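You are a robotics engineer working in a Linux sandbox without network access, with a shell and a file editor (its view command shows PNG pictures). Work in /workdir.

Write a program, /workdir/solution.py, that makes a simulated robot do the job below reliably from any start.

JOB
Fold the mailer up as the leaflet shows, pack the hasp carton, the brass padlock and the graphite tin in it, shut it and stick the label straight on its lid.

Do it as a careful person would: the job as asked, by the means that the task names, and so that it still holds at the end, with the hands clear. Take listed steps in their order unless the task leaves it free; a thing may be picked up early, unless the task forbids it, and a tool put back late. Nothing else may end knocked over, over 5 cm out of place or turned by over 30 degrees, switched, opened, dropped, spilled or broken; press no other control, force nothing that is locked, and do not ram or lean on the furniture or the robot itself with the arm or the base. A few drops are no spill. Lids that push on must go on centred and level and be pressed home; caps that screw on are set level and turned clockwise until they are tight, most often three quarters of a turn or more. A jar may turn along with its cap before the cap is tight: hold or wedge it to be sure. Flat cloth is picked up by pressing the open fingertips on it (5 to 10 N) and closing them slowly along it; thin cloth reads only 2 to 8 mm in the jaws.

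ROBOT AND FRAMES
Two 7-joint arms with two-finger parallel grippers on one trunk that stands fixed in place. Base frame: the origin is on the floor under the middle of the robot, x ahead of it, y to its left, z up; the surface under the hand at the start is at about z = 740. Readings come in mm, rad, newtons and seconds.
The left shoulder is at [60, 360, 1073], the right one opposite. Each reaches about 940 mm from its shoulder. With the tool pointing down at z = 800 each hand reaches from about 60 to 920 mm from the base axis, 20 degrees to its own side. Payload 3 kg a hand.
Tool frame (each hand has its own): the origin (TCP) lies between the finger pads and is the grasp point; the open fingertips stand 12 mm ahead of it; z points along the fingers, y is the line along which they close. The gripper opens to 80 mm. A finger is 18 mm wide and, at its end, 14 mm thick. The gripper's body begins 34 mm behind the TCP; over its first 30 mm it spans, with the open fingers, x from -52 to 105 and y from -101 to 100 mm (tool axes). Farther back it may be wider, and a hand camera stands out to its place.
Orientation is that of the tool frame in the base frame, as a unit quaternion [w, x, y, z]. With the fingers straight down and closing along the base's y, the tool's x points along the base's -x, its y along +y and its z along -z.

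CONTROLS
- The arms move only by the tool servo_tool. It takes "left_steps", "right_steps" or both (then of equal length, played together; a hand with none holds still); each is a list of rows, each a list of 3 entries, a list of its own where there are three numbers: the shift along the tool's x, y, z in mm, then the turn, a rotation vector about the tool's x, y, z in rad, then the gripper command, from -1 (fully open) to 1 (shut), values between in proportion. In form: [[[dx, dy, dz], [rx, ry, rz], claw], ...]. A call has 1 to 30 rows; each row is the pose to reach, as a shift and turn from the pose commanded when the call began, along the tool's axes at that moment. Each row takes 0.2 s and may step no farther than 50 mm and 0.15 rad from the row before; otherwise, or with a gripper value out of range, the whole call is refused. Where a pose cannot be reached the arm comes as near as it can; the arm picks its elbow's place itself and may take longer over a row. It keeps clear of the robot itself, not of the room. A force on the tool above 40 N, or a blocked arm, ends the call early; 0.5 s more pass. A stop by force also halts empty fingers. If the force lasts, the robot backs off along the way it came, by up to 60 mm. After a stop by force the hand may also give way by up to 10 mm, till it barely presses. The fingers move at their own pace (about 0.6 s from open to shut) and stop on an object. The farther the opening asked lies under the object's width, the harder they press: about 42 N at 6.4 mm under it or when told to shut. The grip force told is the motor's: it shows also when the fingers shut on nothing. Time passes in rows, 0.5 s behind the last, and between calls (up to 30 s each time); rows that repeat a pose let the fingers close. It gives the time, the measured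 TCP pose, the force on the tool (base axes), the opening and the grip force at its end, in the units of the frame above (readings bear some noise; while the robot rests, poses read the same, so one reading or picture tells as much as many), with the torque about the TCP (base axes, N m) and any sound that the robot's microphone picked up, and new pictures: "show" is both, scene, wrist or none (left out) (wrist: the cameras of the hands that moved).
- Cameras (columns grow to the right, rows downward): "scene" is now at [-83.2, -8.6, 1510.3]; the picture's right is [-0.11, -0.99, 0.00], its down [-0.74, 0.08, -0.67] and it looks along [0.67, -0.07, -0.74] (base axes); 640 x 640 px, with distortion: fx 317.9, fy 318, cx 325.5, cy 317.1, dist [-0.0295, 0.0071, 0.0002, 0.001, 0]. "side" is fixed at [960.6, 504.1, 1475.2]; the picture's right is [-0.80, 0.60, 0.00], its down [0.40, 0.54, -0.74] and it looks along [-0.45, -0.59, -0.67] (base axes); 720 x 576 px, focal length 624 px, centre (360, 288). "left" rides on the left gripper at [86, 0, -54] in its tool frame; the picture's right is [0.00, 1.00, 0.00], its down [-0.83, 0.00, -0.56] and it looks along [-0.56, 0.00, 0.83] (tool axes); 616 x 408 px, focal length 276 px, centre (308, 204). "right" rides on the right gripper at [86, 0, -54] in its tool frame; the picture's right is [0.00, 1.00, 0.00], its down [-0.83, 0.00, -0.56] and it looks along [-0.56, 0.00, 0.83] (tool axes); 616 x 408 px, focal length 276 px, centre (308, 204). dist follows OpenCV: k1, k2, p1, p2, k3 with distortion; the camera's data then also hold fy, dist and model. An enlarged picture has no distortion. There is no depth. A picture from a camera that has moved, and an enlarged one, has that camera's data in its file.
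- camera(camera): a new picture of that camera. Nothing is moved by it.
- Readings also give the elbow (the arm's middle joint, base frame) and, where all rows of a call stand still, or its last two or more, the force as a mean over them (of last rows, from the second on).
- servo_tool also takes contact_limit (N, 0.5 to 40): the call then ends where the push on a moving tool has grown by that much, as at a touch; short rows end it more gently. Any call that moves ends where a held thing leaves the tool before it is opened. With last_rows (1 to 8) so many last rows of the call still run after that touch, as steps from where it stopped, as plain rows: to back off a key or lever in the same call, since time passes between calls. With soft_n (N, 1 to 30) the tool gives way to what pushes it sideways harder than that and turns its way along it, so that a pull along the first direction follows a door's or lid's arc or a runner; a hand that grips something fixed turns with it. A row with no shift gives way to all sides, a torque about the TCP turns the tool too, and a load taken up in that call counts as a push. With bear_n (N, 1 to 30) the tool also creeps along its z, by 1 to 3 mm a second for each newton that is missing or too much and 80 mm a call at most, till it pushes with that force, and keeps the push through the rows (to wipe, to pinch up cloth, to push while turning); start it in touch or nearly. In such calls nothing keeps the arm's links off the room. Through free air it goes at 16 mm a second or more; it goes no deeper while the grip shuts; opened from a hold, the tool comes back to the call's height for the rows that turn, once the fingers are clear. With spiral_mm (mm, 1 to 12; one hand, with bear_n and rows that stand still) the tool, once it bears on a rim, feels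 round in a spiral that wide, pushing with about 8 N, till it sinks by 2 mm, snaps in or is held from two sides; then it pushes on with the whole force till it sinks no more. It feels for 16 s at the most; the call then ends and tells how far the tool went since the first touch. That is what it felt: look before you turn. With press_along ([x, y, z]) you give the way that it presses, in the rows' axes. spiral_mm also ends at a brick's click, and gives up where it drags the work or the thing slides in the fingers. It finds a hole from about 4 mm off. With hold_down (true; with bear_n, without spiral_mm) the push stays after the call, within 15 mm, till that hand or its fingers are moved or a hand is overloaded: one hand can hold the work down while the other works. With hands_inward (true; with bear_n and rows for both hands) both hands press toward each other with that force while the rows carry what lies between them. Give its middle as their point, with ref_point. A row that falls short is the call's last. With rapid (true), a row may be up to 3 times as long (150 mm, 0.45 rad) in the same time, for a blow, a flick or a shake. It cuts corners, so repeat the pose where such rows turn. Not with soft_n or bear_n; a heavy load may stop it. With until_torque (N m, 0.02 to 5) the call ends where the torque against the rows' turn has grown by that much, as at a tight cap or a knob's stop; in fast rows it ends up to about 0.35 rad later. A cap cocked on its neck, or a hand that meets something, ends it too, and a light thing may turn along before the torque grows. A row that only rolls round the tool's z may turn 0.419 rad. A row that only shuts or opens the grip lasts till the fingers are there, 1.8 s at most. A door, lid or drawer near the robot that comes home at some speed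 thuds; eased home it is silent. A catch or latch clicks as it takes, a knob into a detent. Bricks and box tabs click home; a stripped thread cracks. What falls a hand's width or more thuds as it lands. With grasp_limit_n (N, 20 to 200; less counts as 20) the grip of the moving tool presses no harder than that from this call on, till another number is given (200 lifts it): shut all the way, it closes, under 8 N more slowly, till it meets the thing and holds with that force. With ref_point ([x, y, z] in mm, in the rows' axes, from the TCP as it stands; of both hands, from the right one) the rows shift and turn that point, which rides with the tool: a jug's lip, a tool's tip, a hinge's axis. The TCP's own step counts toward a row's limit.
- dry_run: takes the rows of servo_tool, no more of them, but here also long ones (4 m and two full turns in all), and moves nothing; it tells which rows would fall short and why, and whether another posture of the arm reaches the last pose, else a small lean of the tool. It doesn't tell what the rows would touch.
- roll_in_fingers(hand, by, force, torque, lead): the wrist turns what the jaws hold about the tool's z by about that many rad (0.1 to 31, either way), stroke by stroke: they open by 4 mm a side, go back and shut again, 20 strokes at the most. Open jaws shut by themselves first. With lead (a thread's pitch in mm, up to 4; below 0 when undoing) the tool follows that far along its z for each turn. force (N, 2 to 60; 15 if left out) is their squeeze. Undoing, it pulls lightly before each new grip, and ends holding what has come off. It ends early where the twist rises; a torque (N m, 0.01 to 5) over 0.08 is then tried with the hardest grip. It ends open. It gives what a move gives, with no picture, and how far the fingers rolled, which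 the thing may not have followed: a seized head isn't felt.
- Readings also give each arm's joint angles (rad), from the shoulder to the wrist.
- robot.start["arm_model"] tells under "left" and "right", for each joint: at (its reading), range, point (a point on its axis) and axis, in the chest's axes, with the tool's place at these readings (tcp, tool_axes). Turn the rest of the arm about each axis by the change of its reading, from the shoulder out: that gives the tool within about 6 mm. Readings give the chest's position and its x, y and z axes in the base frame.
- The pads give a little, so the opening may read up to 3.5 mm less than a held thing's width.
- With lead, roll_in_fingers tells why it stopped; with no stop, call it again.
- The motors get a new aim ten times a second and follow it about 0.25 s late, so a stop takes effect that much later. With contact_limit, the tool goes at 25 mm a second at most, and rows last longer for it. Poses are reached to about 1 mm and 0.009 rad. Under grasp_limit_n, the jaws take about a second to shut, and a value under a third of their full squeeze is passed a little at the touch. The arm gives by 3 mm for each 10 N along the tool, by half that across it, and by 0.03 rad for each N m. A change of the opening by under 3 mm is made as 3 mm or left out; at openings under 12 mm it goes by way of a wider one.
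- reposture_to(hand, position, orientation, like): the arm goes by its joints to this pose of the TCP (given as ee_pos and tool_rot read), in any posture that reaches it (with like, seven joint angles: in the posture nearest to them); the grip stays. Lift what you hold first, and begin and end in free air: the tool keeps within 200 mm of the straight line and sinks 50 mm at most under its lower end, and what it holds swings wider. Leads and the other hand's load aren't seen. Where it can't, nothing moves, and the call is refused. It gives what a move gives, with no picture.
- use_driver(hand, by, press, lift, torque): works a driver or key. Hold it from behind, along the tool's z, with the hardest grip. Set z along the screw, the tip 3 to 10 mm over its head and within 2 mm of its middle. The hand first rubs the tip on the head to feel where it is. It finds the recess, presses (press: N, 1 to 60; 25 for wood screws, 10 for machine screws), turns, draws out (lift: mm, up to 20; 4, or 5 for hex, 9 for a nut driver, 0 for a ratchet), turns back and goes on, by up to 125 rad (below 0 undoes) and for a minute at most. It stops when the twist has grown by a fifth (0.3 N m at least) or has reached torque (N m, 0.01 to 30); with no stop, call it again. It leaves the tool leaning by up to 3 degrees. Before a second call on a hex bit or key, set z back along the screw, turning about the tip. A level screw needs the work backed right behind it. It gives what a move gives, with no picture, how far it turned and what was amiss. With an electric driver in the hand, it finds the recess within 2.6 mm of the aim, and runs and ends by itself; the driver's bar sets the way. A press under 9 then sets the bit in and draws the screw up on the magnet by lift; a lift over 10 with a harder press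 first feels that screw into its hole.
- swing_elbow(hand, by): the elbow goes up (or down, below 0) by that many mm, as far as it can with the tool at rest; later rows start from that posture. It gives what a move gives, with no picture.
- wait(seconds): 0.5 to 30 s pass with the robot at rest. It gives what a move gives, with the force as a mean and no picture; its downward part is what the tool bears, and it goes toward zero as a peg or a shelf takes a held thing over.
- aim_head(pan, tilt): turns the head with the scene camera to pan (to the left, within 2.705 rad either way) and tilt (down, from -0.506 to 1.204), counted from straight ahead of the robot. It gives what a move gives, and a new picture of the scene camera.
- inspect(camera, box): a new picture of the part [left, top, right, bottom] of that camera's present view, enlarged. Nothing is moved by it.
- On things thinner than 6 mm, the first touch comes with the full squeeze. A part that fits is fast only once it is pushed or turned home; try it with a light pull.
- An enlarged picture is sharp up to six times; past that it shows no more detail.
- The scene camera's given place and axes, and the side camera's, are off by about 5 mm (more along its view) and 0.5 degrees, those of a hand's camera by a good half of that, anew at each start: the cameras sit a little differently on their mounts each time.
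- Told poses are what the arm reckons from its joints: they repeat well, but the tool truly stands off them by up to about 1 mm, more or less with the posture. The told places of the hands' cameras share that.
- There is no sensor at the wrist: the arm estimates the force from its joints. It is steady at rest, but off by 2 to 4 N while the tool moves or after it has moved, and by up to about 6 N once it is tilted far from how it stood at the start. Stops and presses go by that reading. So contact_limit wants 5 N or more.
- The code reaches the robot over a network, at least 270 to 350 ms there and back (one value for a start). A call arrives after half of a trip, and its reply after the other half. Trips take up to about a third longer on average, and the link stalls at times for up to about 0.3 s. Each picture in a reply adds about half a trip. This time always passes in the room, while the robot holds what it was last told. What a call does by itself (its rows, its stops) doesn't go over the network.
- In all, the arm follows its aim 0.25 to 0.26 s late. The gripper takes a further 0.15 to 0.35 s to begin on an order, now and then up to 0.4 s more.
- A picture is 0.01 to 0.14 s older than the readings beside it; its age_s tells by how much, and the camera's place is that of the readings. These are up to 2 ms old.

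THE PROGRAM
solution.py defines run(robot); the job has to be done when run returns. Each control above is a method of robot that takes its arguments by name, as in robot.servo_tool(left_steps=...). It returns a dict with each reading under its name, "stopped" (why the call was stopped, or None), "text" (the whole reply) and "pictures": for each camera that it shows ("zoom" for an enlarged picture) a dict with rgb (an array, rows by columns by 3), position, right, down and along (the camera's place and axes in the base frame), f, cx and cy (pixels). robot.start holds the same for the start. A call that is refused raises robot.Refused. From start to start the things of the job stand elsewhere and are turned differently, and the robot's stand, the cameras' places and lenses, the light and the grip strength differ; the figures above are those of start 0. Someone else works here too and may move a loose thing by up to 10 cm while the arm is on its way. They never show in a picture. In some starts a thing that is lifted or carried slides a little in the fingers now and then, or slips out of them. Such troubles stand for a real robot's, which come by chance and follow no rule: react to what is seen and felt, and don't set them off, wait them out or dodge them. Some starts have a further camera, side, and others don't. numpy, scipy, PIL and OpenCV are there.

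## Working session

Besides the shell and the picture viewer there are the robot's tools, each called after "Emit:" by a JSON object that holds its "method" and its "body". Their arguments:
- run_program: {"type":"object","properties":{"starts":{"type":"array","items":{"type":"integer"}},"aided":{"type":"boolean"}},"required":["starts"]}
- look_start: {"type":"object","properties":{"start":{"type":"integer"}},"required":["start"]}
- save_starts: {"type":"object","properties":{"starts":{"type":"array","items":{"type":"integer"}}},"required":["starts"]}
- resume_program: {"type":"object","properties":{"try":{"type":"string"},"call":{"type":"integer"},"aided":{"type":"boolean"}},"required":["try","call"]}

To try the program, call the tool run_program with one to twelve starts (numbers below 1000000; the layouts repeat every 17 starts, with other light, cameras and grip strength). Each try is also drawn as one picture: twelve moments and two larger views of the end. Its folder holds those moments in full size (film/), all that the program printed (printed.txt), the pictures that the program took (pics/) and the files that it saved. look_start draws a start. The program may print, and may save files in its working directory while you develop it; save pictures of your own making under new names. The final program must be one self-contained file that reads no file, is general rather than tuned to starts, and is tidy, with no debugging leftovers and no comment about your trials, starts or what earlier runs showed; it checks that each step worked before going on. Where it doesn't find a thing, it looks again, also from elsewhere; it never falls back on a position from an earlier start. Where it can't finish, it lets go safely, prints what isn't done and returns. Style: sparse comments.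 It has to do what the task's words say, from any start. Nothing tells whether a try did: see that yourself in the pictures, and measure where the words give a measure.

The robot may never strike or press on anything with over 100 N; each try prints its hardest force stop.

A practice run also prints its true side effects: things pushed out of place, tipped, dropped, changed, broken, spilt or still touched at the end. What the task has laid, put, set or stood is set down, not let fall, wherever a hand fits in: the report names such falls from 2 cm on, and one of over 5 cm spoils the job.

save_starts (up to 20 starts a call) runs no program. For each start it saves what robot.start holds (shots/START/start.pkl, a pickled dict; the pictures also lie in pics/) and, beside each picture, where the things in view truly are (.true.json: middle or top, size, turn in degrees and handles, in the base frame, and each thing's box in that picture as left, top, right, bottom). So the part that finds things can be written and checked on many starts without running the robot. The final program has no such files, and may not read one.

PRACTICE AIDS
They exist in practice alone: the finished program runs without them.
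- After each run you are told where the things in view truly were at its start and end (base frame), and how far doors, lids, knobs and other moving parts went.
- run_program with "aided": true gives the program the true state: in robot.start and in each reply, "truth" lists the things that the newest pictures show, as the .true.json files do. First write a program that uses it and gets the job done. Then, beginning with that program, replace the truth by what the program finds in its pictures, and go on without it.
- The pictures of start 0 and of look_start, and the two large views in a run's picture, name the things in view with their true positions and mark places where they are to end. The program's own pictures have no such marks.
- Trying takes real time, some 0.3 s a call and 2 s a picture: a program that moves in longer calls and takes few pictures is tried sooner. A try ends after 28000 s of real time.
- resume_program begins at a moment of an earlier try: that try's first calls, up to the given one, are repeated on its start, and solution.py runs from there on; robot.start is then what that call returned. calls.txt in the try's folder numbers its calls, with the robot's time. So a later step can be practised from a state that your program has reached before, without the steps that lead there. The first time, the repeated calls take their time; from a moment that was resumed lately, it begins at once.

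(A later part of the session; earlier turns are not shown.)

Emit:
{"method": "run_program", "body": {"starts": [334,336,338,339,340,346,351,353,354,355]}}

```text
start 334: the program ran to its end; ended at 952 s after 513 calls; force stops 1, the hardest at 40 N; side effects: none; picture: runs/095_start334/film.png
truly, at the start (base frame, mm): mailer middle [522.0, -133.0, 741.0], turned -113.0 degrees; hasp carton middle [590.0, 202.0, 757.0], turned -94.0 degrees; mailer inside top [526.0, -135.0, 743.0], turned -113.0 degrees; brass padlock middle [520.0, 212.0, 757.0], turned -13.0 degrees; graphite tin middle [661.0, 193.0, 757.0], turned -97.0 degrees; label middle [556.0, -448.0, 816.0], turned -108.0 degrees; mailer right back ear middle [556.0, -272.0, 741.0], turned to 0.0 degrees (shut 90.0, open 0.0); mailer right lid wing middle [640.0, -294.0, 741.0], turned to 0.0 degrees (shut 90.0, open 0.0); mailer back wall middle [601.0, -166.0, 741.0], turned to -0.0 degrees (shut 90.0, open 0.0); mailer lid middle [679.0, -199.0, 741.0], turned to -0.0 degrees (shut 90.0, open 0.0); mailer right outer wall middle [475.0, -246.0, 741.0], turned to -0.0 degrees (shut 90.0, open 0.0); mailer right wall top middle [462.0, -276.0, 741.0], turned to 0.0 degrees (shut 90.0, open 0.0); mailer right inner wall middle [450.0, -305.0, 741.0], turned to 0.0 degrees (shut 90.0, open 0.0); label feeder middle [611.0, -467.0, 777.0], turned -108.0 degrees; mailer tuck flap middle [753.0, -230.0, 741.0], turned to -0.0 degrees (shut 90.0, open 0.0); order board middle [590.0, 202.0, 744.0], turned -97.0 degrees
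truly, at the end (base frame, mm): mailer middle [490.0, -111.0, 741.0], turned -90.0 degrees; hasp carton middle [490.0, -159.0, 751.0], turned 0.0 degrees; mailer inside top [494.0, -111.0, 743.0], turned -90.0 degrees; brass padlock middle [482.0, -65.0, 751.0], turned 91.0 degrees; graphite tin middle [494.0, -113.0, 751.0], turned -97.0 degrees; label middle [491.0, -131.0, 799.0], turned -89.0 degrees; label feeder middle [611.0, -466.0, 777.0], turned -109.0 degrees; order board middle [590.0, 202.0, 744.0], turned -97.0 degrees; mailer right wall top middle [490.0, -202.0, 800.0], turned to 88.9 degrees (shut 90.0, open 0.0); mailer left wall top middle [490.0, -21.0, 800.0], turned to 87.9 degrees (shut 90.0, open 0.0); mailer right outer wall middle [490.0, -205.0, 771.0], turned to 89.5 degrees (shut 90.0, open 0.0); mailer left outer wall middle [490.0, -18.0, 771.0], turned to 89.5 degrees (shut 90.0, open 0.0); mailer right lid wing middle [491.0, -194.0, 776.0], turned to 88.9 degrees (shut 90.0, open 0.0); mailer right inner wall middle [490.0, -198.0, 771.0], turned to 90.4 degrees (shut 90.0, open 0.0); mailer right front ear middle [459.0, -201.0, 769.0], turned to 89.5 degrees (shut 90.0, open 0.0); mailer right back ear middle [522.0, -201.0, 769.0], turned to 89.5 degrees (shut 90.0, open 0.0)
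truly, parts that move: mailer right back ear turns from 90 (shut) to 0 (open) degrees: 0 at the start, -1.1 to 147 on the way, 89.5 at the end; mailer right lid wing turns from 90 (shut) to 0 (open) degrees: 0 at the start, 0 to 154 on the way, 88.9 at the end; mailer back wall turns from 90 (shut) to 0 (open) degrees: -0 at the start, -0.2 to 139.2 on the way, 90.9 at the end; mailer lid turns from 90 (shut) to 0 (open) degrees: -0 at the start, -55.9 to 91.5 on the way, 91.5 at the end; mailer right outer wall turns from 90 (shut) to 0 (open) degrees: -0 at the start, -0 to 90.4 on the way, 89.5 at the end; mailer right wall top turns from 90 (shut) to 0 (open) degrees: 0 at the start, 0 to 99.3 on the way, 88.9 at the end; mailer right inner wall turns from 90 (shut) to 0 (open) degrees: 0 at the start, 0 to 109.8 on the way, 90.4 at the end; mailer tuck flap turns from 90 (shut) to 0 (open) degrees: -0 at the start, -0 to 114.1 on the way, 88 at the end
The mailer is folded, packed, shut and labelled.

start 336: the program ran to its end; ended at 943 s after 512 calls; force stops 0; side effects: none; picture: runs/095_start336/film.png
truly, at the start (base frame, mm): mailer middle [498.0, -19.0, 741.0], turned -78.0 degrees; hasp carton middle [589.0, 318.0, 757.0], turned -94.0 degrees; mailer inside top [502.0, -18.0, 743.0], turned -78.0 degrees; brass padlock middle [520.0, 328.0, 757.0], turned -13.0 degrees; graphite tin middle [660.0, 310.0, 757.0], turned -97.0 degrees; label middle [620.0, -217.0, 816.0], turned -124.0 degrees; mailer front wall middle [415.0, -37.0, 741.0], turned to 0.0 degrees (shut 90.0, open 0.0); mailer right outer wall middle [524.0, -139.0, 741.0], turned to -0.0 degrees (shut 90.0, open 0.0); mailer right front ear middle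 [440.0, -149.0, 741.0], turned to -0.0 degrees (shut 90.0, open 0.0); mailer right wall top middle [531.0, -170.0, 741.0], turned to 0.0 degrees (shut 90.0, open 0.0); mailer back wall middle [581.0, -1.0, 741.0], turned to -0.0 degrees (shut 90.0, open 0.0); mailer right back ear middle [604.0, -113.0, 741.0], turned to 0.0 degrees (shut 90.0, open 0.0); mailer right inner wall middle [538.0, -202.0, 741.0], turned to 0.0 degrees (shut 90.0, open 0.0); mailer left front ear middle [391.0, 75.0, 741.0], turned to -0.0 degrees (shut 90.0, open 0.0); mailer left outer wall middle [472.0, 101.0, 741.0], turned to -0.0 degrees (shut 90.0, open 0.0); mailer left back ear middle [556.0, 111.0, 741.0], turned to 0.0 degrees (shut 90.0, open 0.0)
truly, at the end (base frame, mm): mailer middle [531.0, -5.0, 741.0], turned -90.0 degrees; hasp carton middle [530.0, -52.0, 751.0], turned 0.0 degrees; mailer inside top [535.0, -5.0, 743.0], turned -90.0 degrees; brass padlock middle [521.0, 42.0, 751.0], turned 91.0 degrees; graphite tin middle [534.0, -8.0, 751.0], turned -97.0 degrees; label middle [532.0, -25.0, 799.0], turned -89.0 degrees; order board middle [589.0, 318.0, 744.0], turned -97.0 degrees; label feeder middle [668.0, -249.0, 777.0], turned -124.0 degrees; mailer right wall top middle [531.0, -95.0, 800.0], turned to 88.9 degrees (shut 90.0, open 0.0); mailer left wall top middle [532.0, 85.0, 800.0], turned to 88.7 degrees (shut 90.0, open 0.0); mailer right outer wall middle [531.0, -99.0, 771.0], turned to 89.5 degrees (shut 90.0, open 0.0); mailer left outer wall middle [532.0, 89.0, 771.0], turned to 89.5 degrees (shut 90.0, open 0.0); mailer right lid wing middle [532.0, -87.0, 776.0], turned to 88.9 degrees (shut 90.0, open 0.0); mailer right front ear middle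 [499.0, -95.0, 769.0], turned to 89.5 degrees (shut 90.0, open 0.0); mailer right inner wall middle [531.0, -91.0, 771.0], turned to 90.4 degrees (shut 90.0, open 0.0); mailer left lid wing middle [533.0, 77.0, 776.0], turned to 88.9 degrees (shut 90.0, open 0.0)
truly, parts that move: mailer front wall turns from 90 (shut) to 0 (open) degrees: 0 at the start, 0 to 135.8 on the way, 89.4 at the end; mailer right outer wall turns from 90 (shut) to 0 (open) degrees: -0 at the start, -0 to 90.5 on the way, 89.5 at the end; mailer right front ear turns from 90 (shut) to 0 (open) degrees: -0 at the start, -2.6 to 145.3 on the way, 89.5 at the end; mailer right wall top turns from 90 (shut) to 0 (open) degrees: 0 at the start, 0 to 98.8 on the way, 88.9 at the end; mailer back wall turns from 90 (shut) to 0 (open) degrees: -0 at the start, -0.4 to 138 on the way, 90.9 at the end; mailer right back ear turns from 90 (shut) to 0 (open) degrees: 0 at the start, -1 to 147.8 on the way, 89.5 at the end; mailer right inner wall turns from 90 (shut) to 0 (open) degrees: 0 at the start, 0 to 108.6 on the way, 90.4 at the end; mailer left front ear turns from 90 (shut) to 0 (open) degrees: -0 at the start, -0.6 to 149.4 on the way, 89.5 at the end
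The mailer is folded, packed, shut and labelled.

start 338: the program ran to its end; ended at 963 s after 511 calls; force stops 0; side effects: none; picture: runs/095_start338/film.png
truly, at the start (base frame, mm): mailer middle [500.0, -25.0, 741.0], turned -100.0 degrees; hasp carton middle [569.0, 250.0, 757.0], turned 79.0 degrees; mailer inside top [504.0, -26.0, 743.0], turned -100.0 degrees; brass padlock middle [637.0, 233.0, 757.0], turned 160.0 degrees; graphite tin middle [499.0, 267.0, 757.0], turned 76.0 degrees; label middle [470.0, -381.0, 816.0], turned -125.0 degrees; mailer left inner wall middle [534.0, 159.0, 741.0], turned to 0.0 degrees (shut 90.0, open 0.0); order board middle [569.0, 250.0, 744.0], turned 76.0 degrees; mailer left wall top middle [528.0, 127.0, 741.0], turned to 0.0 degrees (shut 90.0, open 0.0); mailer left outer wall middle [522.0, 96.0, 741.0], turned to -0.0 degrees (shut 90.0, open 0.0); mailer left front ear middle [438.0, 103.0, 741.0], turned to -0.0 degrees (shut 90.0, open 0.0); mailer right inner wall middle [466.0, -208.0, 741.0], turned to 0.0 degrees (shut 90.0, open 0.0); mailer right wall top middle [472.0, -177.0, 741.0], turned to 0.0 degrees (shut 90.0, open 0.0); mailer right outer wall middle [478.0, -145.0, 741.0], turned to -0.0 degrees (shut 90.0, open 0.0); mailer left back ear middle [604.0, 73.0, 741.0], turned to 0.0 degrees (shut 90.0, open 0.0); mailer right back ear middle [562.0, -153.0, 741.0], turned to 0.0 degrees (shut 90.0, open 0.0)
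truly, at the end (base frame, mm): mailer middle [490.0, -74.0, 741.0], turned -90.0 degrees; hasp carton middle [491.0, -121.0, 751.0], turned -179.0 degrees; mailer inside top [494.0, -74.0, 743.0], turned -90.0 degrees; brass padlock middle [493.0, -28.0, 751.0], turned -91.0 degrees; graphite tin middle [495.0, -78.0, 751.0], turned 77.0 degrees; label middle [492.0, -95.0, 799.0], turned -88.0 degrees; label feeder middle [518.0, -414.0, 777.0], turned -125.0 degrees; order board middle [569.0, 250.0, 744.0], turned 76.0 degrees; mailer left wall top middle [490.0, 16.0, 800.0], turned to 89.0 degrees (shut 90.0, open 0.0); mailer right wall top middle [491.0, -165.0, 800.0], turned to 90.2 degrees (shut 90.0, open 0.0); mailer left outer wall middle [490.0, 19.0, 771.0], turned to 89.5 degrees (shut 90.0, open 0.0); mailer right outer wall middle [491.0, -168.0, 771.0], turned to 89.5 degrees (shut 90.0, open 0.0); mailer left lid wing middle [490.0, 8.0, 776.0], turned to 88.9 degrees (shut 90.0, open 0.0); mailer right lid wing middle [491.0, -157.0, 776.0], turned to 88.9 degrees (shut 90.0, open 0.0); mailer left inner wall middle [490.0, 12.0, 771.0], turned to 90.3 degrees (shut 90.0, open 0.0); mailer left front ear middle [458.0, 16.0, 769.0], turned to 89.5 degrees (shut 90.0, open 0.0)
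truly, parts that move: mailer left inner wall turns from 90 (shut) to 0 (open) degrees: 0 at the start, 0 to 111.9 on the way, 90.3 at the end; mailer left wall top turns from 90 (shut) to 0 (open) degrees: 0 at the start, 0 to 99.2 on the way, 89 at the end; mailer left outer wall turns from 90 (shut) to 0 (open) degrees: -0 at the start, -0 to 90.4 on the way, 89.5 at the end; mailer left front ear turns from 90 (shut) to 0 (open) degrees: -0 at the start, -1.5 to 148.7 on the way, 89.5 at the end; mailer right inner wall turns from 90 (shut) to 0 (open) degrees: 0 at the start, 0 to 100.1 on the way, 89.1 at the end; mailer right wall top turns from 90 (shut) to 0 (open) degrees: 0 at the start, 0 to 98.6 on the way, 90.2 at the end; mailer right outer wall turns from 90 (shut) to 0 (open) degrees: -0 at the start, -0 to 90.4 on the way, 89.5 at the end; mailer left back ear turns from 90 (shut) to 0 (open) degrees: 0 at the start, -5.8 to 147.1 on the way, 89.5 at the end
The mailer is folded, packed, shut and labelled.

start 339: the program ran to its end; ended at 975 s after 513 calls; force stops 0; side effects: none; picture: runs/095_start339/film.png
truly, at the start (base frame, mm): mailer middle [541.0, -78.0, 741.0], turned -81.0 degrees; hasp carton middle [680.0, 253.0, 757.0], turned -69.0 degrees; mailer inside top [545.0, -78.0, 743.0], turned -81.0 degrees; brass padlock middle [613.0, 232.0, 757.0], turned 12.0 degrees; graphite tin middle [749.0, 275.0, 757.0], turned -72.0 degrees; label middle [675.0, -374.0, 816.0], turned -122.0 degrees; order board middle [680.0, 253.0, 744.0], turned -72.0 degrees; mailer left inner wall middle [513.0, 106.0, 741.0], turned to 0.0 degrees (shut 90.0, open 0.0); mailer left wall top middle [518.0, 75.0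, 741.0], turned to 0.0 degrees (shut 90.0, open 0.0); mailer right wall top middle [564.0, -231.0, 741.0], turned to 0.0 degrees (shut 90.0, open 0.0); mailer right outer wall middle [559.0, -199.0, 741.0], turned to -0.0 degrees (shut 90.0, open 0.0); mailer right inner wall middle [569.0, -263.0, 741.0], turned to 0.0 degrees (shut 90.0, open 0.0); mailer right front ear middle [475.0, -204.0, 741.0], turned to -0.0 degrees (shut 90.0, open 0.0); mailer left outer wall middle [522.0, 43.0, 741.0], turned to -0.0 degrees (shut 90.0, open 0.0); mailer right back ear middle [641.0, -179.0, 741.0], turned to 0.0 degrees (shut 90.0, open 0.0); mailer left back ear middle [607.0, 48.0, 741.0], turned to 0.0 degrees (shut 90.0, open 0.0)
truly, at the end (base frame, mm): mailer middle [520.0, -90.0, 741.0], turned -90.0 degrees; hasp carton middle [521.0, -137.0, 751.0], turned -1.0 degrees; mailer inside top [524.0, -90.0, 743.0], turned -90.0 degrees; brass padlock middle [512.0, -42.0, 751.0], turned 90.0 degrees; graphite tin middle [524.0, -93.0, 751.0], turned -72.0 degrees; label middle [520.0, -107.0, 799.0], turned -88.0 degrees; mailer right wall top middle [519.0, -181.0, 800.0], turned to 88.7 degrees (shut 90.0, open 0.0); mailer left wall top middle [520.0, 0.0, 800.0], turned to 88.2 degrees (shut 90.0, open 0.0); label feeder middle [725.0, -404.0, 777.0], turned -122.0 degrees; order board middle [680.0, 253.0, 744.0], turned -72.0 degrees; mailer right outer wall middle [519.0, -184.0, 771.0], turned to 89.5 degrees (shut 90.0, open 0.0); mailer left outer wall middle [520.0, 3.0, 771.0], turned to 89.5 degrees (shut 90.0, open 0.0); mailer right lid wing middle [520.0, -173.0, 776.0], turned to 88.9 degrees (shut 90.0, open 0.0); mailer left lid wing middle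 [521.0, -8.0, 776.0], turned to 88.9 degrees (shut 90.0, open 0.0); mailer right inner wall middle [519.0, -177.0, 771.0], turned to 90.6 degrees (shut 90.0, open 0.0); mailer left inner wall middle [520.0, -4.0, 771.0], turned to 91.1 degrees (shut 90.0, open 0.0)
truly, parts that move: mailer left inner wall turns from 90 (shut) to 0 (open) degrees: 0 at the start, 0 to 111.3 on the way, 91.1 at the end; mailer left wall top turns from 90 (shut) to 0 (open) degrees: 0 at the start, 0 to 99.4 on the way, 88.2 at the end; mailer right wall top turns from 90 (shut) to 0 (open) degrees: 0 at the start, 0 to 98.6 on the way, 88.7 at the end; mailer right outer wall turns from 90 (shut) to 0 (open) degrees: -0 at the start, -0 to 90.5 on the way, 89.5 at the end; mailer right inner wall turns from 90 (shut) to 0 (open) degrees: 0 at the start, 0 to 110.1 on the way, 90.6 at the end; mailer right front ear turns from 90 (shut) to 0 (open) degrees: -0 at the start, -2.1 to 148.8 on the way, 89.5 at the end; mailer left outer wall turns from 90 (shut) to 0 (open) degrees: -0 at the start, -0 to 90.4 on the way, 89.5 at the end; mailer right back ear turns from 90 (shut) to 0 (open) degrees: 0 at the start, -1.1 to 146.1 on the way, 89.5 at the end
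The mailer is folded, packed, shut and labelled.

start 340: the program ran to its end; ended at 973 s after 513 calls; force stops 0; side effects: none; picture: runs/095_start340/film.png
truly, at the start (base frame, mm): mailer middle [459.0, -24.0, 741.0], turned -71.0 degrees; hasp carton middle [544.0, 293.0, 757.0], turned -84.0 degrees; mailer inside top [462.0, -23.0, 743.0], turned -71.0 degrees; brass padlock middle [474.0, 290.0, 757.0], turned -3.0 degrees; graphite tin middle [616.0, 297.0, 757.0], turned -87.0 degrees; label middle [560.0, -370.0, 816.0], turned -105.0 degrees; mailer right inner wall middle [520.0, -200.0, 741.0], turned to 0.0 degrees (shut 90.0, open 0.0); mailer right wall top middle [509.0, -170.0, 741.0], turned to 0.0 degrees (shut 90.0, open 0.0); order board middle [544.0, 293.0, 744.0], turned -87.0 degrees; mailer right outer wall middle [499.0, -140.0, 741.0], turned to -0.0 degrees (shut 90.0, open 0.0); mailer right back ear middle [576.0, -105.0, 741.0], turned to 0.0 degrees (shut 90.0, open 0.0); label feeder middle [616.0, -386.0, 777.0], turned -105.0 degrees; mailer right front ear middle [417.0, -160.0, 741.0], turned to -0.0 degrees (shut 90.0, open 0.0); mailer right lid wing middle [653.0, -66.0, 741.0], turned to 0.0 degrees (shut 90.0, open 0.0); mailer back wall middle [540.0, 4.0, 741.0], turned to -0.0 degrees (shut 90.0, open 0.0); mailer left lid wing middle [586.0, 129.0, 741.0], turned to 0.0 degrees (shut 90.0, open 0.0)
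truly, at the end (base frame, mm): mailer middle [491.0, -69.0, 741.0], turned -89.0 degrees; hasp carton middle [493.0, -117.0, 751.0], turned 1.0 degrees; mailer inside top [495.0, -68.0, 743.0], turned -89.0 degrees; brass padlock middle [482.0, -22.0, 751.0], turned 91.0 degrees; graphite tin middle [495.0, -72.0, 751.0], turned -85.0 degrees; label middle [491.0, -89.0, 799.0], turned -88.0 degrees; label feeder middle [616.0, -386.0, 777.0], turned -106.0 degrees; order board middle [544.0, 293.0, 744.0], turned -87.0 degrees; mailer right wall top middle [492.0, -159.0, 799.0], turned to 90.5 degrees (shut 90.0, open 0.0); mailer left wall top middle [489.0, 22.0, 800.0], turned to 88.7 degrees (shut 90.0, open 0.0); mailer right outer wall middle [492.0, -162.0, 771.0], turned to 89.5 degrees (shut 90.0, open 0.0); mailer left outer wall middle [489.0, 25.0, 771.0], turned to 89.5 degrees (shut 90.0, open 0.0); mailer right lid wing middle [493.0, -151.0, 776.0], turned to 88.9 degrees (shut 90.0, open 0.0); mailer left lid wing middle [490.0, 14.0, 776.0], turned to 88.9 degrees (shut 90.0, open 0.0); mailer right front ear middle [460.0, -159.0, 769.0], turned to 89.5 degrees (shut 90.0, open 0.0); mailer right inner wall middle [492.0, -155.0, 771.0], turned to 88.8 degrees (shut 90.0, open 0.0)
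truly, parts that move: mailer right inner wall turns from 90 (shut) to 0 (open) degrees: 0 at the start, 0 to 101.5 on the way, 88.8 at the end; mailer right wall top turns from 90 (shut) to 0 (open) degrees: 0 at the start, 0 to 98.6 on the way, 90.5 at the end; mailer right outer wall turns from 90 (shut) to 0 (open) degrees: -0 at the start, -0 to 90.4 on the way, 89.5 at the end; mailer right back ear turns from 90 (shut) to 0 (open) degrees: 0 at the start, -1.1 to 146.9 on the way, 89.5 at the end; mailer right front ear turns from 90 (shut) to 0 (open) degrees: -0 at the start, -3.7 to 146 on the way, 89.5 at the end; mailer right lid wing turns from 90 (shut) to 0 (open) degrees: 0 at the start, 0 to 152 on the way, 88.9 at the end; mailer back wall turns from 90 (shut) to 0 (open) degrees: -0 at the start, -1.7 to 140.3 on the way, 90.9 at the end; mailer left lid wing turns from 90 (shut) to 0 (open) degrees: 0 at the start, 0 to 152.4 on the way, 88.9 at the end
The mailer is folded, packed, shut and labelled.

start 346: the program ran to its end; ended at 1039 s after 594 calls; force stops 0; side effects: none; picture: runs/095_start346/film.png
truly, at the start (base frame, mm): mailer middle [514.0, -155.0, 741.0], turned -68.0 degrees; hasp carton middle [624.0, 150.0, 757.0], turned -93.0 degrees; mailer inside top [517.0, -153.0, 743.0], turned -68.0 degrees; brass padlock middle [555.0, 159.0, 757.0], turned -12.0 degrees; graphite tin middle [696.0, 142.0, 757.0], turned -96.0 degrees; label middle [523.0, -520.0, 816.0], turned -101.0 degrees; order board middle [624.0, 150.0, 744.0], turned -96.0 degrees; mailer right inner wall middle [583.0, -328.0, 741.0], turned to 0.0 degrees (shut 90.0, open 0.0); mailer right wall top middle [571.0, -299.0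, 741.0], turned to 0.0 degrees (shut 90.0, open 0.0); mailer right outer wall middle [559.0, -269.0, 741.0], turned to -0.0 degrees (shut 90.0, open 0.0); mailer right back ear middle [634.0, -231.0, 741.0], turned to 0.0 degrees (shut 90.0, open 0.0); mailer right front ear middle [478.0, -293.0, 741.0], turned to -0.0 degrees (shut 90.0, open 0.0); mailer left inner wall middle [445.0, 18.0, 741.0], turned to 0.0 degrees (shut 90.0, open 0.0); mailer right lid wing middle [710.0, -188.0, 741.0], turned to 0.0 degrees (shut 90.0, open 0.0); mailer left back ear middle [549.0, -17.0, 741.0], turned to 0.0 degrees (shut 90.0, open 0.0); mailer left wall top middle [456.0, -11.0, 741.0], turned to 0.0 degrees (shut 90.0, open 0.0)
truly, at the end (base frame, mm): mailer middle [480.0, -104.0, 741.0], turned -92.0 degrees; hasp carton middle [481.0, -152.0, 751.0], turned -1.0 degrees; mailer inside top [484.0, -104.0, 743.0], turned -92.0 degrees; brass padlock middle [475.0, -56.0, 751.0], turned 88.0 degrees; graphite tin middle [484.0, -107.0, 751.0], turned -98.0 degrees; label middle [481.0, -125.0, 799.0], turned -90.0 degrees; label feeder middle [580.0, -531.0, 777.0], turned -101.0 degrees; mailer right wall top middle [478.0, -195.0, 800.0], turned to 89.8 degrees (shut 90.0, open 0.0); mailer left wall top middle [483.0, -14.0, 800.0], turned to 88.3 degrees (shut 90.0, open 0.0); order board middle [624.0, 150.0, 744.0], turned -96.0 degrees; mailer right outer wall middle [478.0, -198.0, 771.0], turned to 89.5 degrees (shut 90.0, open 0.0); mailer left outer wall middle [483.0, -11.0, 771.0], turned to 89.5 degrees (shut 90.0, open 0.0); mailer right lid wing middle [479.0, -186.0, 776.0], turned to 90.6 degrees (shut 90.0, open 0.0); mailer right back ear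 middle [509.0, -195.0, 769.0], turned to 89.5 degrees (shut 90.0, open 0.0); mailer left lid wing middle [483.0, -22.0, 776.0], turned to 88.9 degrees (shut 90.0, open 0.0); mailer right inner wall middle [478.0, -191.0, 771.0], turned to 89.5 degrees (shut 90.0, open 0.0)
truly, parts that move: mailer right inner wall turns from 90 (shut) to 0 (open) degrees: 0 at the start, 0 to 104 on the way, 89.5 at the end; mailer right wall top turns from 90 (shut) to 0 (open) degrees: 0 at the start, 0 to 98.8 on the way, 89.8 at the end; mailer right outer wall turns from 90 (shut) to 0 (open) degrees: -0 at the start, -0 to 90.4 on the way, 89.5 at the end; mailer right back ear turns from 90 (shut) to 0 (open) degrees: 0 at the start, 0 to 145 on the way, 89.5 at the end; mailer right front ear turns from 90 (shut) to 0 (open) degrees: -0 at the start, -3.4 to 147 on the way, 89.5 at the end; mailer left inner wall turns from 90 (shut) to 0 (open) degrees: 0 at the start, 0 to 107.2 on the way, 91 at the end; mailer right lid wing turns from 90 (shut) to 0 (open) degrees: 0 at the start, 0 to 157.7 on the way, 90.6 at the end; mailer left back ear turns from 90 (shut) to 0 (open) degrees: 0 at the start, -2.1 to 143 on the way, 89.5 at the end
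the mailer slipped in the fingers
the brass padlock slipped from the fingers
The mailer is folded, packed, shut and labelled.

start 351: the program ran to its end; ended at 961 s after 523 calls; force stops 0; side effects: none; picture: runs/095_start351/film.png
truly, at the start (base frame, mm): mailer middle [522.0, -133.0, 741.0], turned -113.0 degrees; hasp carton middle [590.0, 202.0, 757.0], turned -94.0 degrees; mailer inside top [526.0, -135.0, 743.0], turned -113.0 degrees; brass padlock middle [520.0, 212.0, 757.0], turned -13.0 degrees; graphite tin middle [661.0, 193.0, 757.0], turned -97.0 degrees; label middle [556.0, -448.0, 816.0], turned -108.0 degrees; mailer right back ear middle [556.0, -272.0, 741.0], turned to 0.0 degrees (shut 90.0, open 0.0); mailer back wall middle [601.0, -166.0, 741.0], turned to -0.0 degrees (shut 90.0, open 0.0); mailer right outer wall middle [475.0, -246.0, 741.0], turned to -0.0 degrees (shut 90.0, open 0.0); mailer right wall top middle [462.0, -276.0, 741.0], turned to 0.0 degrees (shut 90.0, open 0.0); order board middle [590.0, 202.0, 744.0], turned -97.0 degrees; mailer right lid wing middle [640.0, -294.0, 741.0], turned to 0.0 degrees (shut 90.0, open 0.0); mailer right inner wall middle [450.0, -305.0, 741.0], turned to 0.0 degrees (shut 90.0, open 0.0); mailer lid middle [679.0, -199.0, 741.0], turned to -0.0 degrees (shut 90.0, open 0.0); mailer right front ear middle [400.0, -206.0, 741.0], turned to -0.0 degrees (shut 90.0, open 0.0); mailer front wall middle [444.0, -100.0, 741.0], turned to 0.0 degrees (shut 90.0, open 0.0)
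truly, at the end (base frame, mm): mailer middle [483.0, -109.0, 741.0], turned -90.0 degrees; hasp carton middle [481.0, -156.0, 751.0], turned 0.0 degrees; mailer inside top [487.0, -109.0, 743.0], turned -90.0 degrees; brass padlock middle [472.0, -62.0, 751.0], turned 89.0 degrees; graphite tin middle [486.0, -113.0, 751.0], turned -98.0 degrees; label middle [485.0, -130.0, 799.0], turned -89.0 degrees; label feeder middle [611.0, -466.0, 777.0], turned -109.0 degrees; order board middle [590.0, 202.0, 744.0], turned -97.0 degrees; mailer left wall top middle [484.0, -19.0, 800.0], turned to 88.5 degrees (shut 90.0, open 0.0); mailer right wall top middle [482.0, -199.0, 800.0], turned to 88.7 degrees (shut 90.0, open 0.0); mailer left outer wall middle [484.0, -15.0, 771.0], turned to 89.5 degrees (shut 90.0, open 0.0); mailer right outer wall middle [482.0, -203.0, 771.0], turned to 89.5 degrees (shut 90.0, open 0.0); mailer left lid wing middle [484.0, -27.0, 776.0], turned to 88.9 degrees (shut 90.0, open 0.0); mailer right lid wing middle [483.0, -191.0, 776.0], turned to 88.9 degrees (shut 90.0, open 0.0); mailer left inner wall middle [484.0, -23.0, 771.0], turned to 90.7 degrees (shut 90.0, open 0.0); mailer left front ear middle [452.0, -19.0, 769.0], turned to 89.5 degrees (shut 90.0, open 0.0)
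truly, parts that move: mailer right back ear turns from 90 (shut) to 0 (open) degrees: 0 at the start, -1.1 to 145 on the way, 89.5 at the end; mailer back wall turns from 90 (shut) to 0 (open) degrees: -0 at the start, -0.2 to 136.9 on the way, 90.9 at the end; mailer right outer wall turns from 90 (shut) to 0 (open) degrees: -0 at the start, -0 to 90.4 on the way, 89.5 at the end; mailer right wall top turns from 90 (shut) to 0 (open) degrees: 0 at the start, 0 to 98.7 on the way, 88.7 at the end; mailer right lid wing turns from 90 (shut) to 0 (open) degrees: 0 at the start, 0 to 152.3 on the way, 88.9 at the end; mailer right inner wall turns from 90 (shut) to 0 (open) degrees: 0 at the start, 0 to 111.9 on the way, 90.6 at the end; mailer lid turns from 90 (shut) to 0 (open) degrees: -0 at the start, -55.4 to 91.5 on the way, 91.5 at the end; mailer right front ear turns from 90 (shut) to 0 (open) degrees: -0 at the start, -3.3 to 148.7 on the way, 89.5 at the end
The mailer is folded, packed, shut and labelled.

start 353: the program ran to its end; ended at 1036 s after 582 calls; force stops 0; side effects: none; picture: runs/095_start353/film.png
truly, at the start (base frame, mm): mailer middle [498.0, -19.0, 741.0], turned -78.0 degrees; hasp carton middle [589.0, 318.0, 757.0], turned -94.0 degrees; mailer inside top [502.0, -19.0, 743.0], turned -78.0 degrees; brass padlock middle [520.0, 328.0, 757.0], turned -13.0 degrees; graphite tin middle [660.0, 309.0, 757.0], turned -97.0 degrees; label middle [620.0, -217.0, 816.0], turned -124.0 degrees; label feeder middle [668.0, -250.0, 777.0], turned -124.0 degrees; mailer right back ear middle [604.0, -114.0, 741.0], turned to 0.0 degrees (shut 90.0, open 0.0); mailer right wall top middle [531.0, -171.0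, 741.0], turned to 0.0 degrees (shut 90.0, open 0.0); mailer right outer wall middle [524.0, -139.0, 741.0], turned to -0.0 degrees (shut 90.0, open 0.0); mailer right inner wall middle [537.0, -202.0, 741.0], turned to 0.0 degrees (shut 90.0, open 0.0); order board middle [589.0, 318.0, 744.0], turned -97.0 degrees; mailer right lid wing middle [686.0, -84.0, 741.0], turned to 0.0 degrees (shut 90.0, open 0.0); mailer back wall middle [581.0, -1.0, 741.0], turned to -0.0 degrees (shut 90.0, open 0.0); mailer right front ear middle [440.0, -149.0, 741.0], turned to -0.0 degrees (shut 90.0, open 0.0); mailer lid middle [663.0, 17.0, 741.0], turned to -0.0 degrees (shut 90.0, open 0.0)
truly, at the end (base frame, mm): mailer middle [506.0, -4.0, 741.0], turned -92.0 degrees; hasp carton middle [503.0, -51.0, 751.0], turned -1.0 degrees; mailer inside top [510.0, -4.0, 743.0], turned -92.0 degrees; brass padlock middle [498.0, 44.0, 751.0], turned 89.0 degrees; graphite tin middle [509.0, -5.0, 751.0], turned -99.0 degrees; label middle [506.0, -22.0, 799.0], turned -92.0 degrees; order board middle [589.0, 318.0, 744.0], turned -97.0 degrees; label feeder middle [668.0, -249.0, 777.0], turned -124.0 degrees; mailer left wall top middle [508.0, 86.0, 800.0], turned to 88.5 degrees (shut 90.0, open 0.0); mailer right wall top middle [503.0, -94.0, 800.0], turned to 89.2 degrees (shut 90.0, open 0.0); mailer left outer wall middle [509.0, 90.0, 771.0], turned to 89.5 degrees (shut 90.0, open 0.0); mailer right outer wall middle [503.0, -97.0, 771.0], turned to 89.5 degrees (shut 90.0, open 0.0); mailer left lid wing middle [509.0, 78.0, 776.0], turned to 88.9 degrees (shut 90.0, open 0.0); mailer right lid wing middle [504.0, -86.0, 776.0], turned to 88.9 degrees (shut 90.0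, open 0.0); mailer left front ear middle [477.0, 87.0, 769.0], turned to 89.5 degrees (shut 90.0, open 0.0); mailer left inner wall middle [508.0, 82.0, 771.0], turned to 90.8 degrees (shut 90.0, open 0.0)
truly, parts that move: mailer right back ear turns from 90 (shut) to 0 (open) degrees: 0 at the start, -1 to 145.6 on the way, 89.5 at the end; mailer right wall top turns from 90 (shut) to 0 (open) degrees: 0 at the start, 0 to 99 on the way, 89.2 at the end; mailer right outer wall turns from 90 (shut) to 0 (open) degrees: -0 at the start, -0 to 90.4 on the way, 89.5 at the end; mailer right inner wall turns from 90 (shut) to 0 (open) degrees: 0 at the start, 0 to 106.6 on the way, 90.1 at the end; mailer right lid wing turns from 90 (shut) to 0 (open) degrees: 0 at the start, 0 to 152.7 on the way, 88.9 at the end; mailer back wall turns from 90 (shut) to 0 (open) degrees: -0 at the start, -0.3 to 139.2 on the way, 90.9 at the end; mailer right front ear turns from 90 (shut) to 0 (open) degrees: -0 at the start, -5.3 to 145.8 on the way, 89.5 at the end; mailer lid turns from 90 (shut) to 0 (open) degrees: -0 at the start, -56.3 to 91.5 on the way, 91.5 at the end
the left wall is not creased
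the hasp carton slipped from the fingers
The mailer is folded, packed, shut and labelled.

start 354: the program ran to its end; ended at 984 s after 539 calls; force stops 0; side effects: none; picture: runs/095_start354/film.png
truly, at the start (base frame, mm): mailer middle [462.0, -208.0, 741.0], turned -77.0 degrees; hasp carton middle [538.0, 136.0, 757.0], turned -91.0 degrees; mailer inside top [466.0, -207.0, 743.0], turned -77.0 degrees; brass padlock middle [469.0, 142.0, 757.0], turned -10.0 degrees; graphite tin middle [610.0, 132.0, 757.0], turned -94.0 degrees; label middle [556.0, -499.0, 816.0], turned -78.0 degrees; label feeder middle [613.0, -487.0, 777.0], turned -78.0 degrees; mailer right inner wall middle [505.0, -390.0, 741.0], turned to 0.0 degrees (shut 90.0, open 0.0); mailer right back ear middle [570.0, -301.0, 741.0], turned to 0.0 degrees (shut 90.0, open 0.0); mailer right wall top middle [497.0, -359.0, 741.0], turned to 0.0 degrees (shut 90.0, open 0.0); order board middle [538.0, 136.0, 744.0], turned -94.0 degrees; mailer right outer wall middle [490.0, -327.0, 741.0], turned to -0.0 degrees (shut 90.0, open 0.0); mailer right lid wing middle [651.0, -270.0, 741.0], turned to 0.0 degrees (shut 90.0, open 0.0); mailer right front ear middle [406.0, -339.0, 741.0], turned to -0.0 degrees (shut 90.0, open 0.0); mailer back wall middle [545.0, -188.0, 741.0], turned to -0.0 degrees (shut 90.0, open 0.0); mailer lid middle [627.0, -169.0, 741.0], turned to -0.0 degrees (shut 90.0, open 0.0)
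truly, at the end (base frame, mm): mailer middle [467.0, -125.0, 741.0], turned -90.0 degrees; hasp carton middle [468.0, -172.0, 751.0], turned 0.0 degrees; mailer inside top [471.0, -125.0, 743.0], turned -90.0 degrees; brass padlock middle [457.0, -79.0, 751.0], turned 89.0 degrees; graphite tin middle [471.0, -128.0, 751.0], turned -94.0 degrees; label middle [469.0, -145.0, 799.0], turned -88.0 degrees; label feeder middle [613.0, -487.0, 777.0], turned -78.0 degrees; order board middle [538.0, 136.0, 744.0], turned -94.0 degrees; mailer left wall top middle [467.0, -35.0, 800.0], turned to 87.6 degrees (shut 90.0, open 0.0); mailer right wall top middle [467.0, -215.0, 800.0], turned to 90.0 degrees (shut 90.0, open 0.0); mailer left outer wall middle [467.0, -31.0, 771.0], turned to 89.5 degrees (shut 90.0, open 0.0); mailer right outer wall middle [467.0, -218.0, 771.0], turned to 89.5 degrees (shut 90.0, open 0.0); mailer left lid wing middle [467.0, -42.0, 776.0], turned to 89.0 degrees (shut 90.0, open 0.0); mailer left inner wall middle [467.0, -38.0, 771.0], turned to 91.7 degrees (shut 90.0, open 0.0); mailer right lid wing middle [468.0, -207.0, 776.0], turned to 88.9 degrees (shut 90.0, open 0.0); mailer left front ear middle [435.0, -35.0, 769.0], turned to 89.5 degrees (shut 90.0, open 0.0)
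truly, parts that move: mailer right inner wall turns from 90 (shut) to 0 (open) degrees: 0 at the start, 0 to 100.6 on the way, 89.3 at the end; mailer right back ear turns from 90 (shut) to 0 (open) degrees: 0 at the start, -1.1 to 145.7 on the way, 89.5 at the end; mailer right wall top turns from 90 (shut) to 0 (open) degrees: 0 at the start, 0 to 97.9 on the way, 90 at the end; mailer right outer wall turns from 90 (shut) to 0 (open) degrees: -0 at the start, -0 to 90.4 on the way, 89.5 at the end; mailer right lid wing turns from 90 (shut) to 0 (open) degrees: 0 at the start, 0 to 151.7 on the way, 88.9 at the end; mailer right front ear turns from 90 (shut) to 0 (open) degrees: -0 at the start, -4.3 to 147.6 on the way, 89.5 at the end; mailer back wall turns from 90 (shut) to 0 (open) degrees: -0 at the start, -0.1 to 137.6 on the way, 90.9 at the end; mailer lid turns from 90 (shut) to 0 (open) degrees: -0 at the start, -56.8 to 91.5 on the way, 91.5 at the end
The mailer is folded, packed, shut and labelled.

start 355: the program ran to its end; ended at 934 s after 512 calls; force stops 0; side effects: none; picture: runs/095_start355/film.png
truly, at the start (base frame, mm): mailer middle [500.0, -25.0, 741.0], turned -100.0 degrees; hasp carton middle [569.0, 250.0, 757.0], turned 79.0 degrees; mailer inside top [504.0, -26.0, 743.0], turned -100.0 degrees; brass padlock middle [637.0, 233.0, 757.0], turned 160.0 degrees; graphite tin middle [499.0, 267.0, 757.0], turned 76.0 degrees; label middle [470.0, -381.0, 816.0], turned -125.0 degrees; mailer right lid wing middle [649.0, -157.0, 741.0], turned to 0.0 degrees (shut 90.0, open 0.0); mailer right back ear middle [562.0, -153.0, 741.0], turned to 0.0 degrees (shut 90.0, open 0.0); mailer lid middle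 [667.0, -56.0, 741.0], turned to -0.0 degrees (shut 90.0, open 0.0); mailer right inner wall middle [466.0, -208.0, 741.0], turned to 0.0 degrees (shut 90.0, open 0.0); label feeder middle [518.0, -414.0, 777.0], turned -125.0 degrees; mailer right wall top middle [472.0, -177.0, 741.0], turned to 0.0 degrees (shut 90.0, open 0.0); mailer tuck flap middle [745.0, -70.0, 741.0], turned to -0.0 degrees (shut 90.0, open 0.0); mailer right outer wall middle [478.0, -145.0, 741.0], turned to -0.0 degrees (shut 90.0, open 0.0); order board middle [569.0, 250.0, 744.0], turned 76.0 degrees; mailer back wall middle [584.0, -40.0, 741.0], turned to -0.0 degrees (shut 90.0, open 0.0)
truly, at the end (base frame, mm): mailer middle [485.0, -80.0, 741.0], turned -89.0 degrees; hasp carton middle [485.0, -128.0, 751.0], turned -180.0 degrees; mailer inside top [489.0, -80.0, 743.0], turned -89.0 degrees; brass padlock middle [490.0, -33.0, 751.0], turned -88.0 degrees; graphite tin middle [487.0, -84.0, 751.0], turned 78.0 degrees; label middle [486.0, -102.0, 799.0], turned -88.0 degrees; label feeder middle [518.0, -414.0, 777.0], turned -125.0 degrees; order board middle [569.0, 250.0, 744.0], turned 76.0 degrees; mailer right wall top middle [486.0, -171.0, 800.0], turned to 89.4 degrees (shut 90.0, open 0.0); mailer left wall top middle [484.0, 10.0, 800.0], turned to 89.5 degrees (shut 90.0, open 0.0); mailer right outer wall middle [486.0, -174.0, 771.0], turned to 89.5 degrees (shut 90.0, open 0.0); mailer left outer wall middle [483.0, 13.0, 771.0], turned to 89.5 degrees (shut 90.0, open 0.0); mailer right lid wing middle [487.0, -163.0, 776.0], turned to 88.9 degrees (shut 90.0, open 0.0); mailer right front ear middle [454.0, -171.0, 769.0], turned to 89.5 degrees (shut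 90.0, open 0.0); mailer right inner wall middle [486.0, -167.0, 771.0], turned to 89.8 degrees (shut 90.0, open 0.0); mailer left lid wing middle [484.0, 2.0, 776.0], turned to 88.9 degrees (shut 90.0, open 0.0)
truly, parts that move: mailer right lid wing turns from 90 (shut) to 0 (open) degrees: 0 at the start, 0 to 154 on the way, 88.9 at the end; mailer right back ear turns from 90 (shut) to 0 (open) degrees: 0 at the start, -0.9 to 146 on the way, 89.5 at the end; mailer lid turns from 90 (shut) to 0 (open) degrees: -0 at the start, -55.4 to 91.5 on the way, 91.5 at the end; mailer right inner wall turns from 90 (shut) to 0 (open) degrees: 0 at the start, 0 to 108.7 on the way, 89.8 at the end; mailer right wall top turns from 90 (shut) to 0 (open) degrees: 0 at the start, 0 to 99.2 on the way, 89.4 at the end; mailer tuck flap turns from 90 (shut) to 0 (open) degrees: -0 at the start, -2.2 to 115.1 on the way, 88 at the end; mailer right outer wall turns from 90 (shut) to 0 (open) degrees: -0 at the start, -0 to 90.4 on the way, 89.5 at the end; mailer back wall turns from 90 (shut) to 0 (open) degrees: -0 at the start, -0.2 to 138.6 on the way, 90.9 at the end
The mailer is folded, packed, shut and labelled.
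```

```bash
cd /workdir; fs=""; for d in runs/095_start*; do f=$(ls $d/pics/*_zoom.png | sort -V | tail -1); fs="$fs $f"; done; ./mont 4 400 $fs; for d in runs/094_start* runs/095_start*; do echo "$d: $(grep -v 'folded, packed' $d/printed.txt | tr '\n' ';')"; done; md5sum solution.py final.py runs/095_start355/solution.py; grep -n "open(\|import dev\|truth" solution.py
```

```text
runs/094_start324: 
runs/094_start325: the brass padlock slipped from the fingers;
runs/094_start326: 
runs/094_start327: 
runs/094_start328: 
runs/094_start329: 
runs/094_start330: 
runs/094_start331: 
runs/094_start332: the brass padlock slipped from the fingers;
runs/094_start333: the left hand does not hold the graphite tin;
runs/094_start335: 
runs/094_start337: the hasp carton slipped from the fingers;
runs/095_start334: 
runs/095_start336: 
runs/095_start338: 
runs/095_start339: 
runs/095_start340: 
runs/095_start346: the mailer slipped in the fingers;the brass padlock slipped from the fingers;
runs/095_start351: 
runs/095_start353: the left wall is not creased;the hasp carton slipped from the fingers;
runs/095_start354: 
runs/095_start355: 
bfe6acc6117265ed3c1c14cbb2668d9f  solution.py
bfe6acc6117265ed3c1c14cbb2668d9f  final.py
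bfe6acc6117265ed3c1c14cbb2668d9f  runs/095_start355/solution.py
```

View /workdir/tmp/a.png

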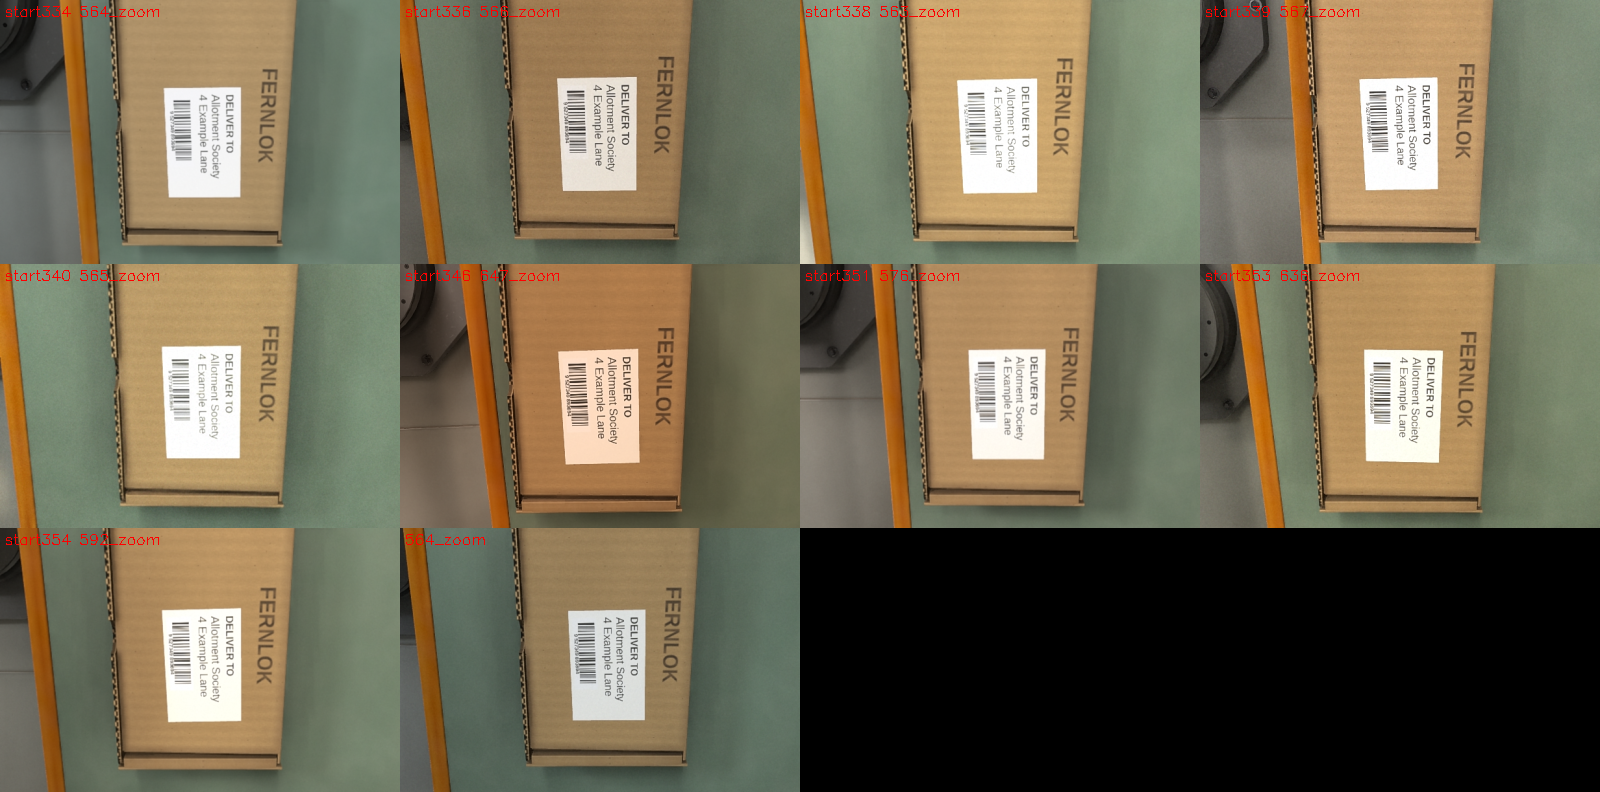

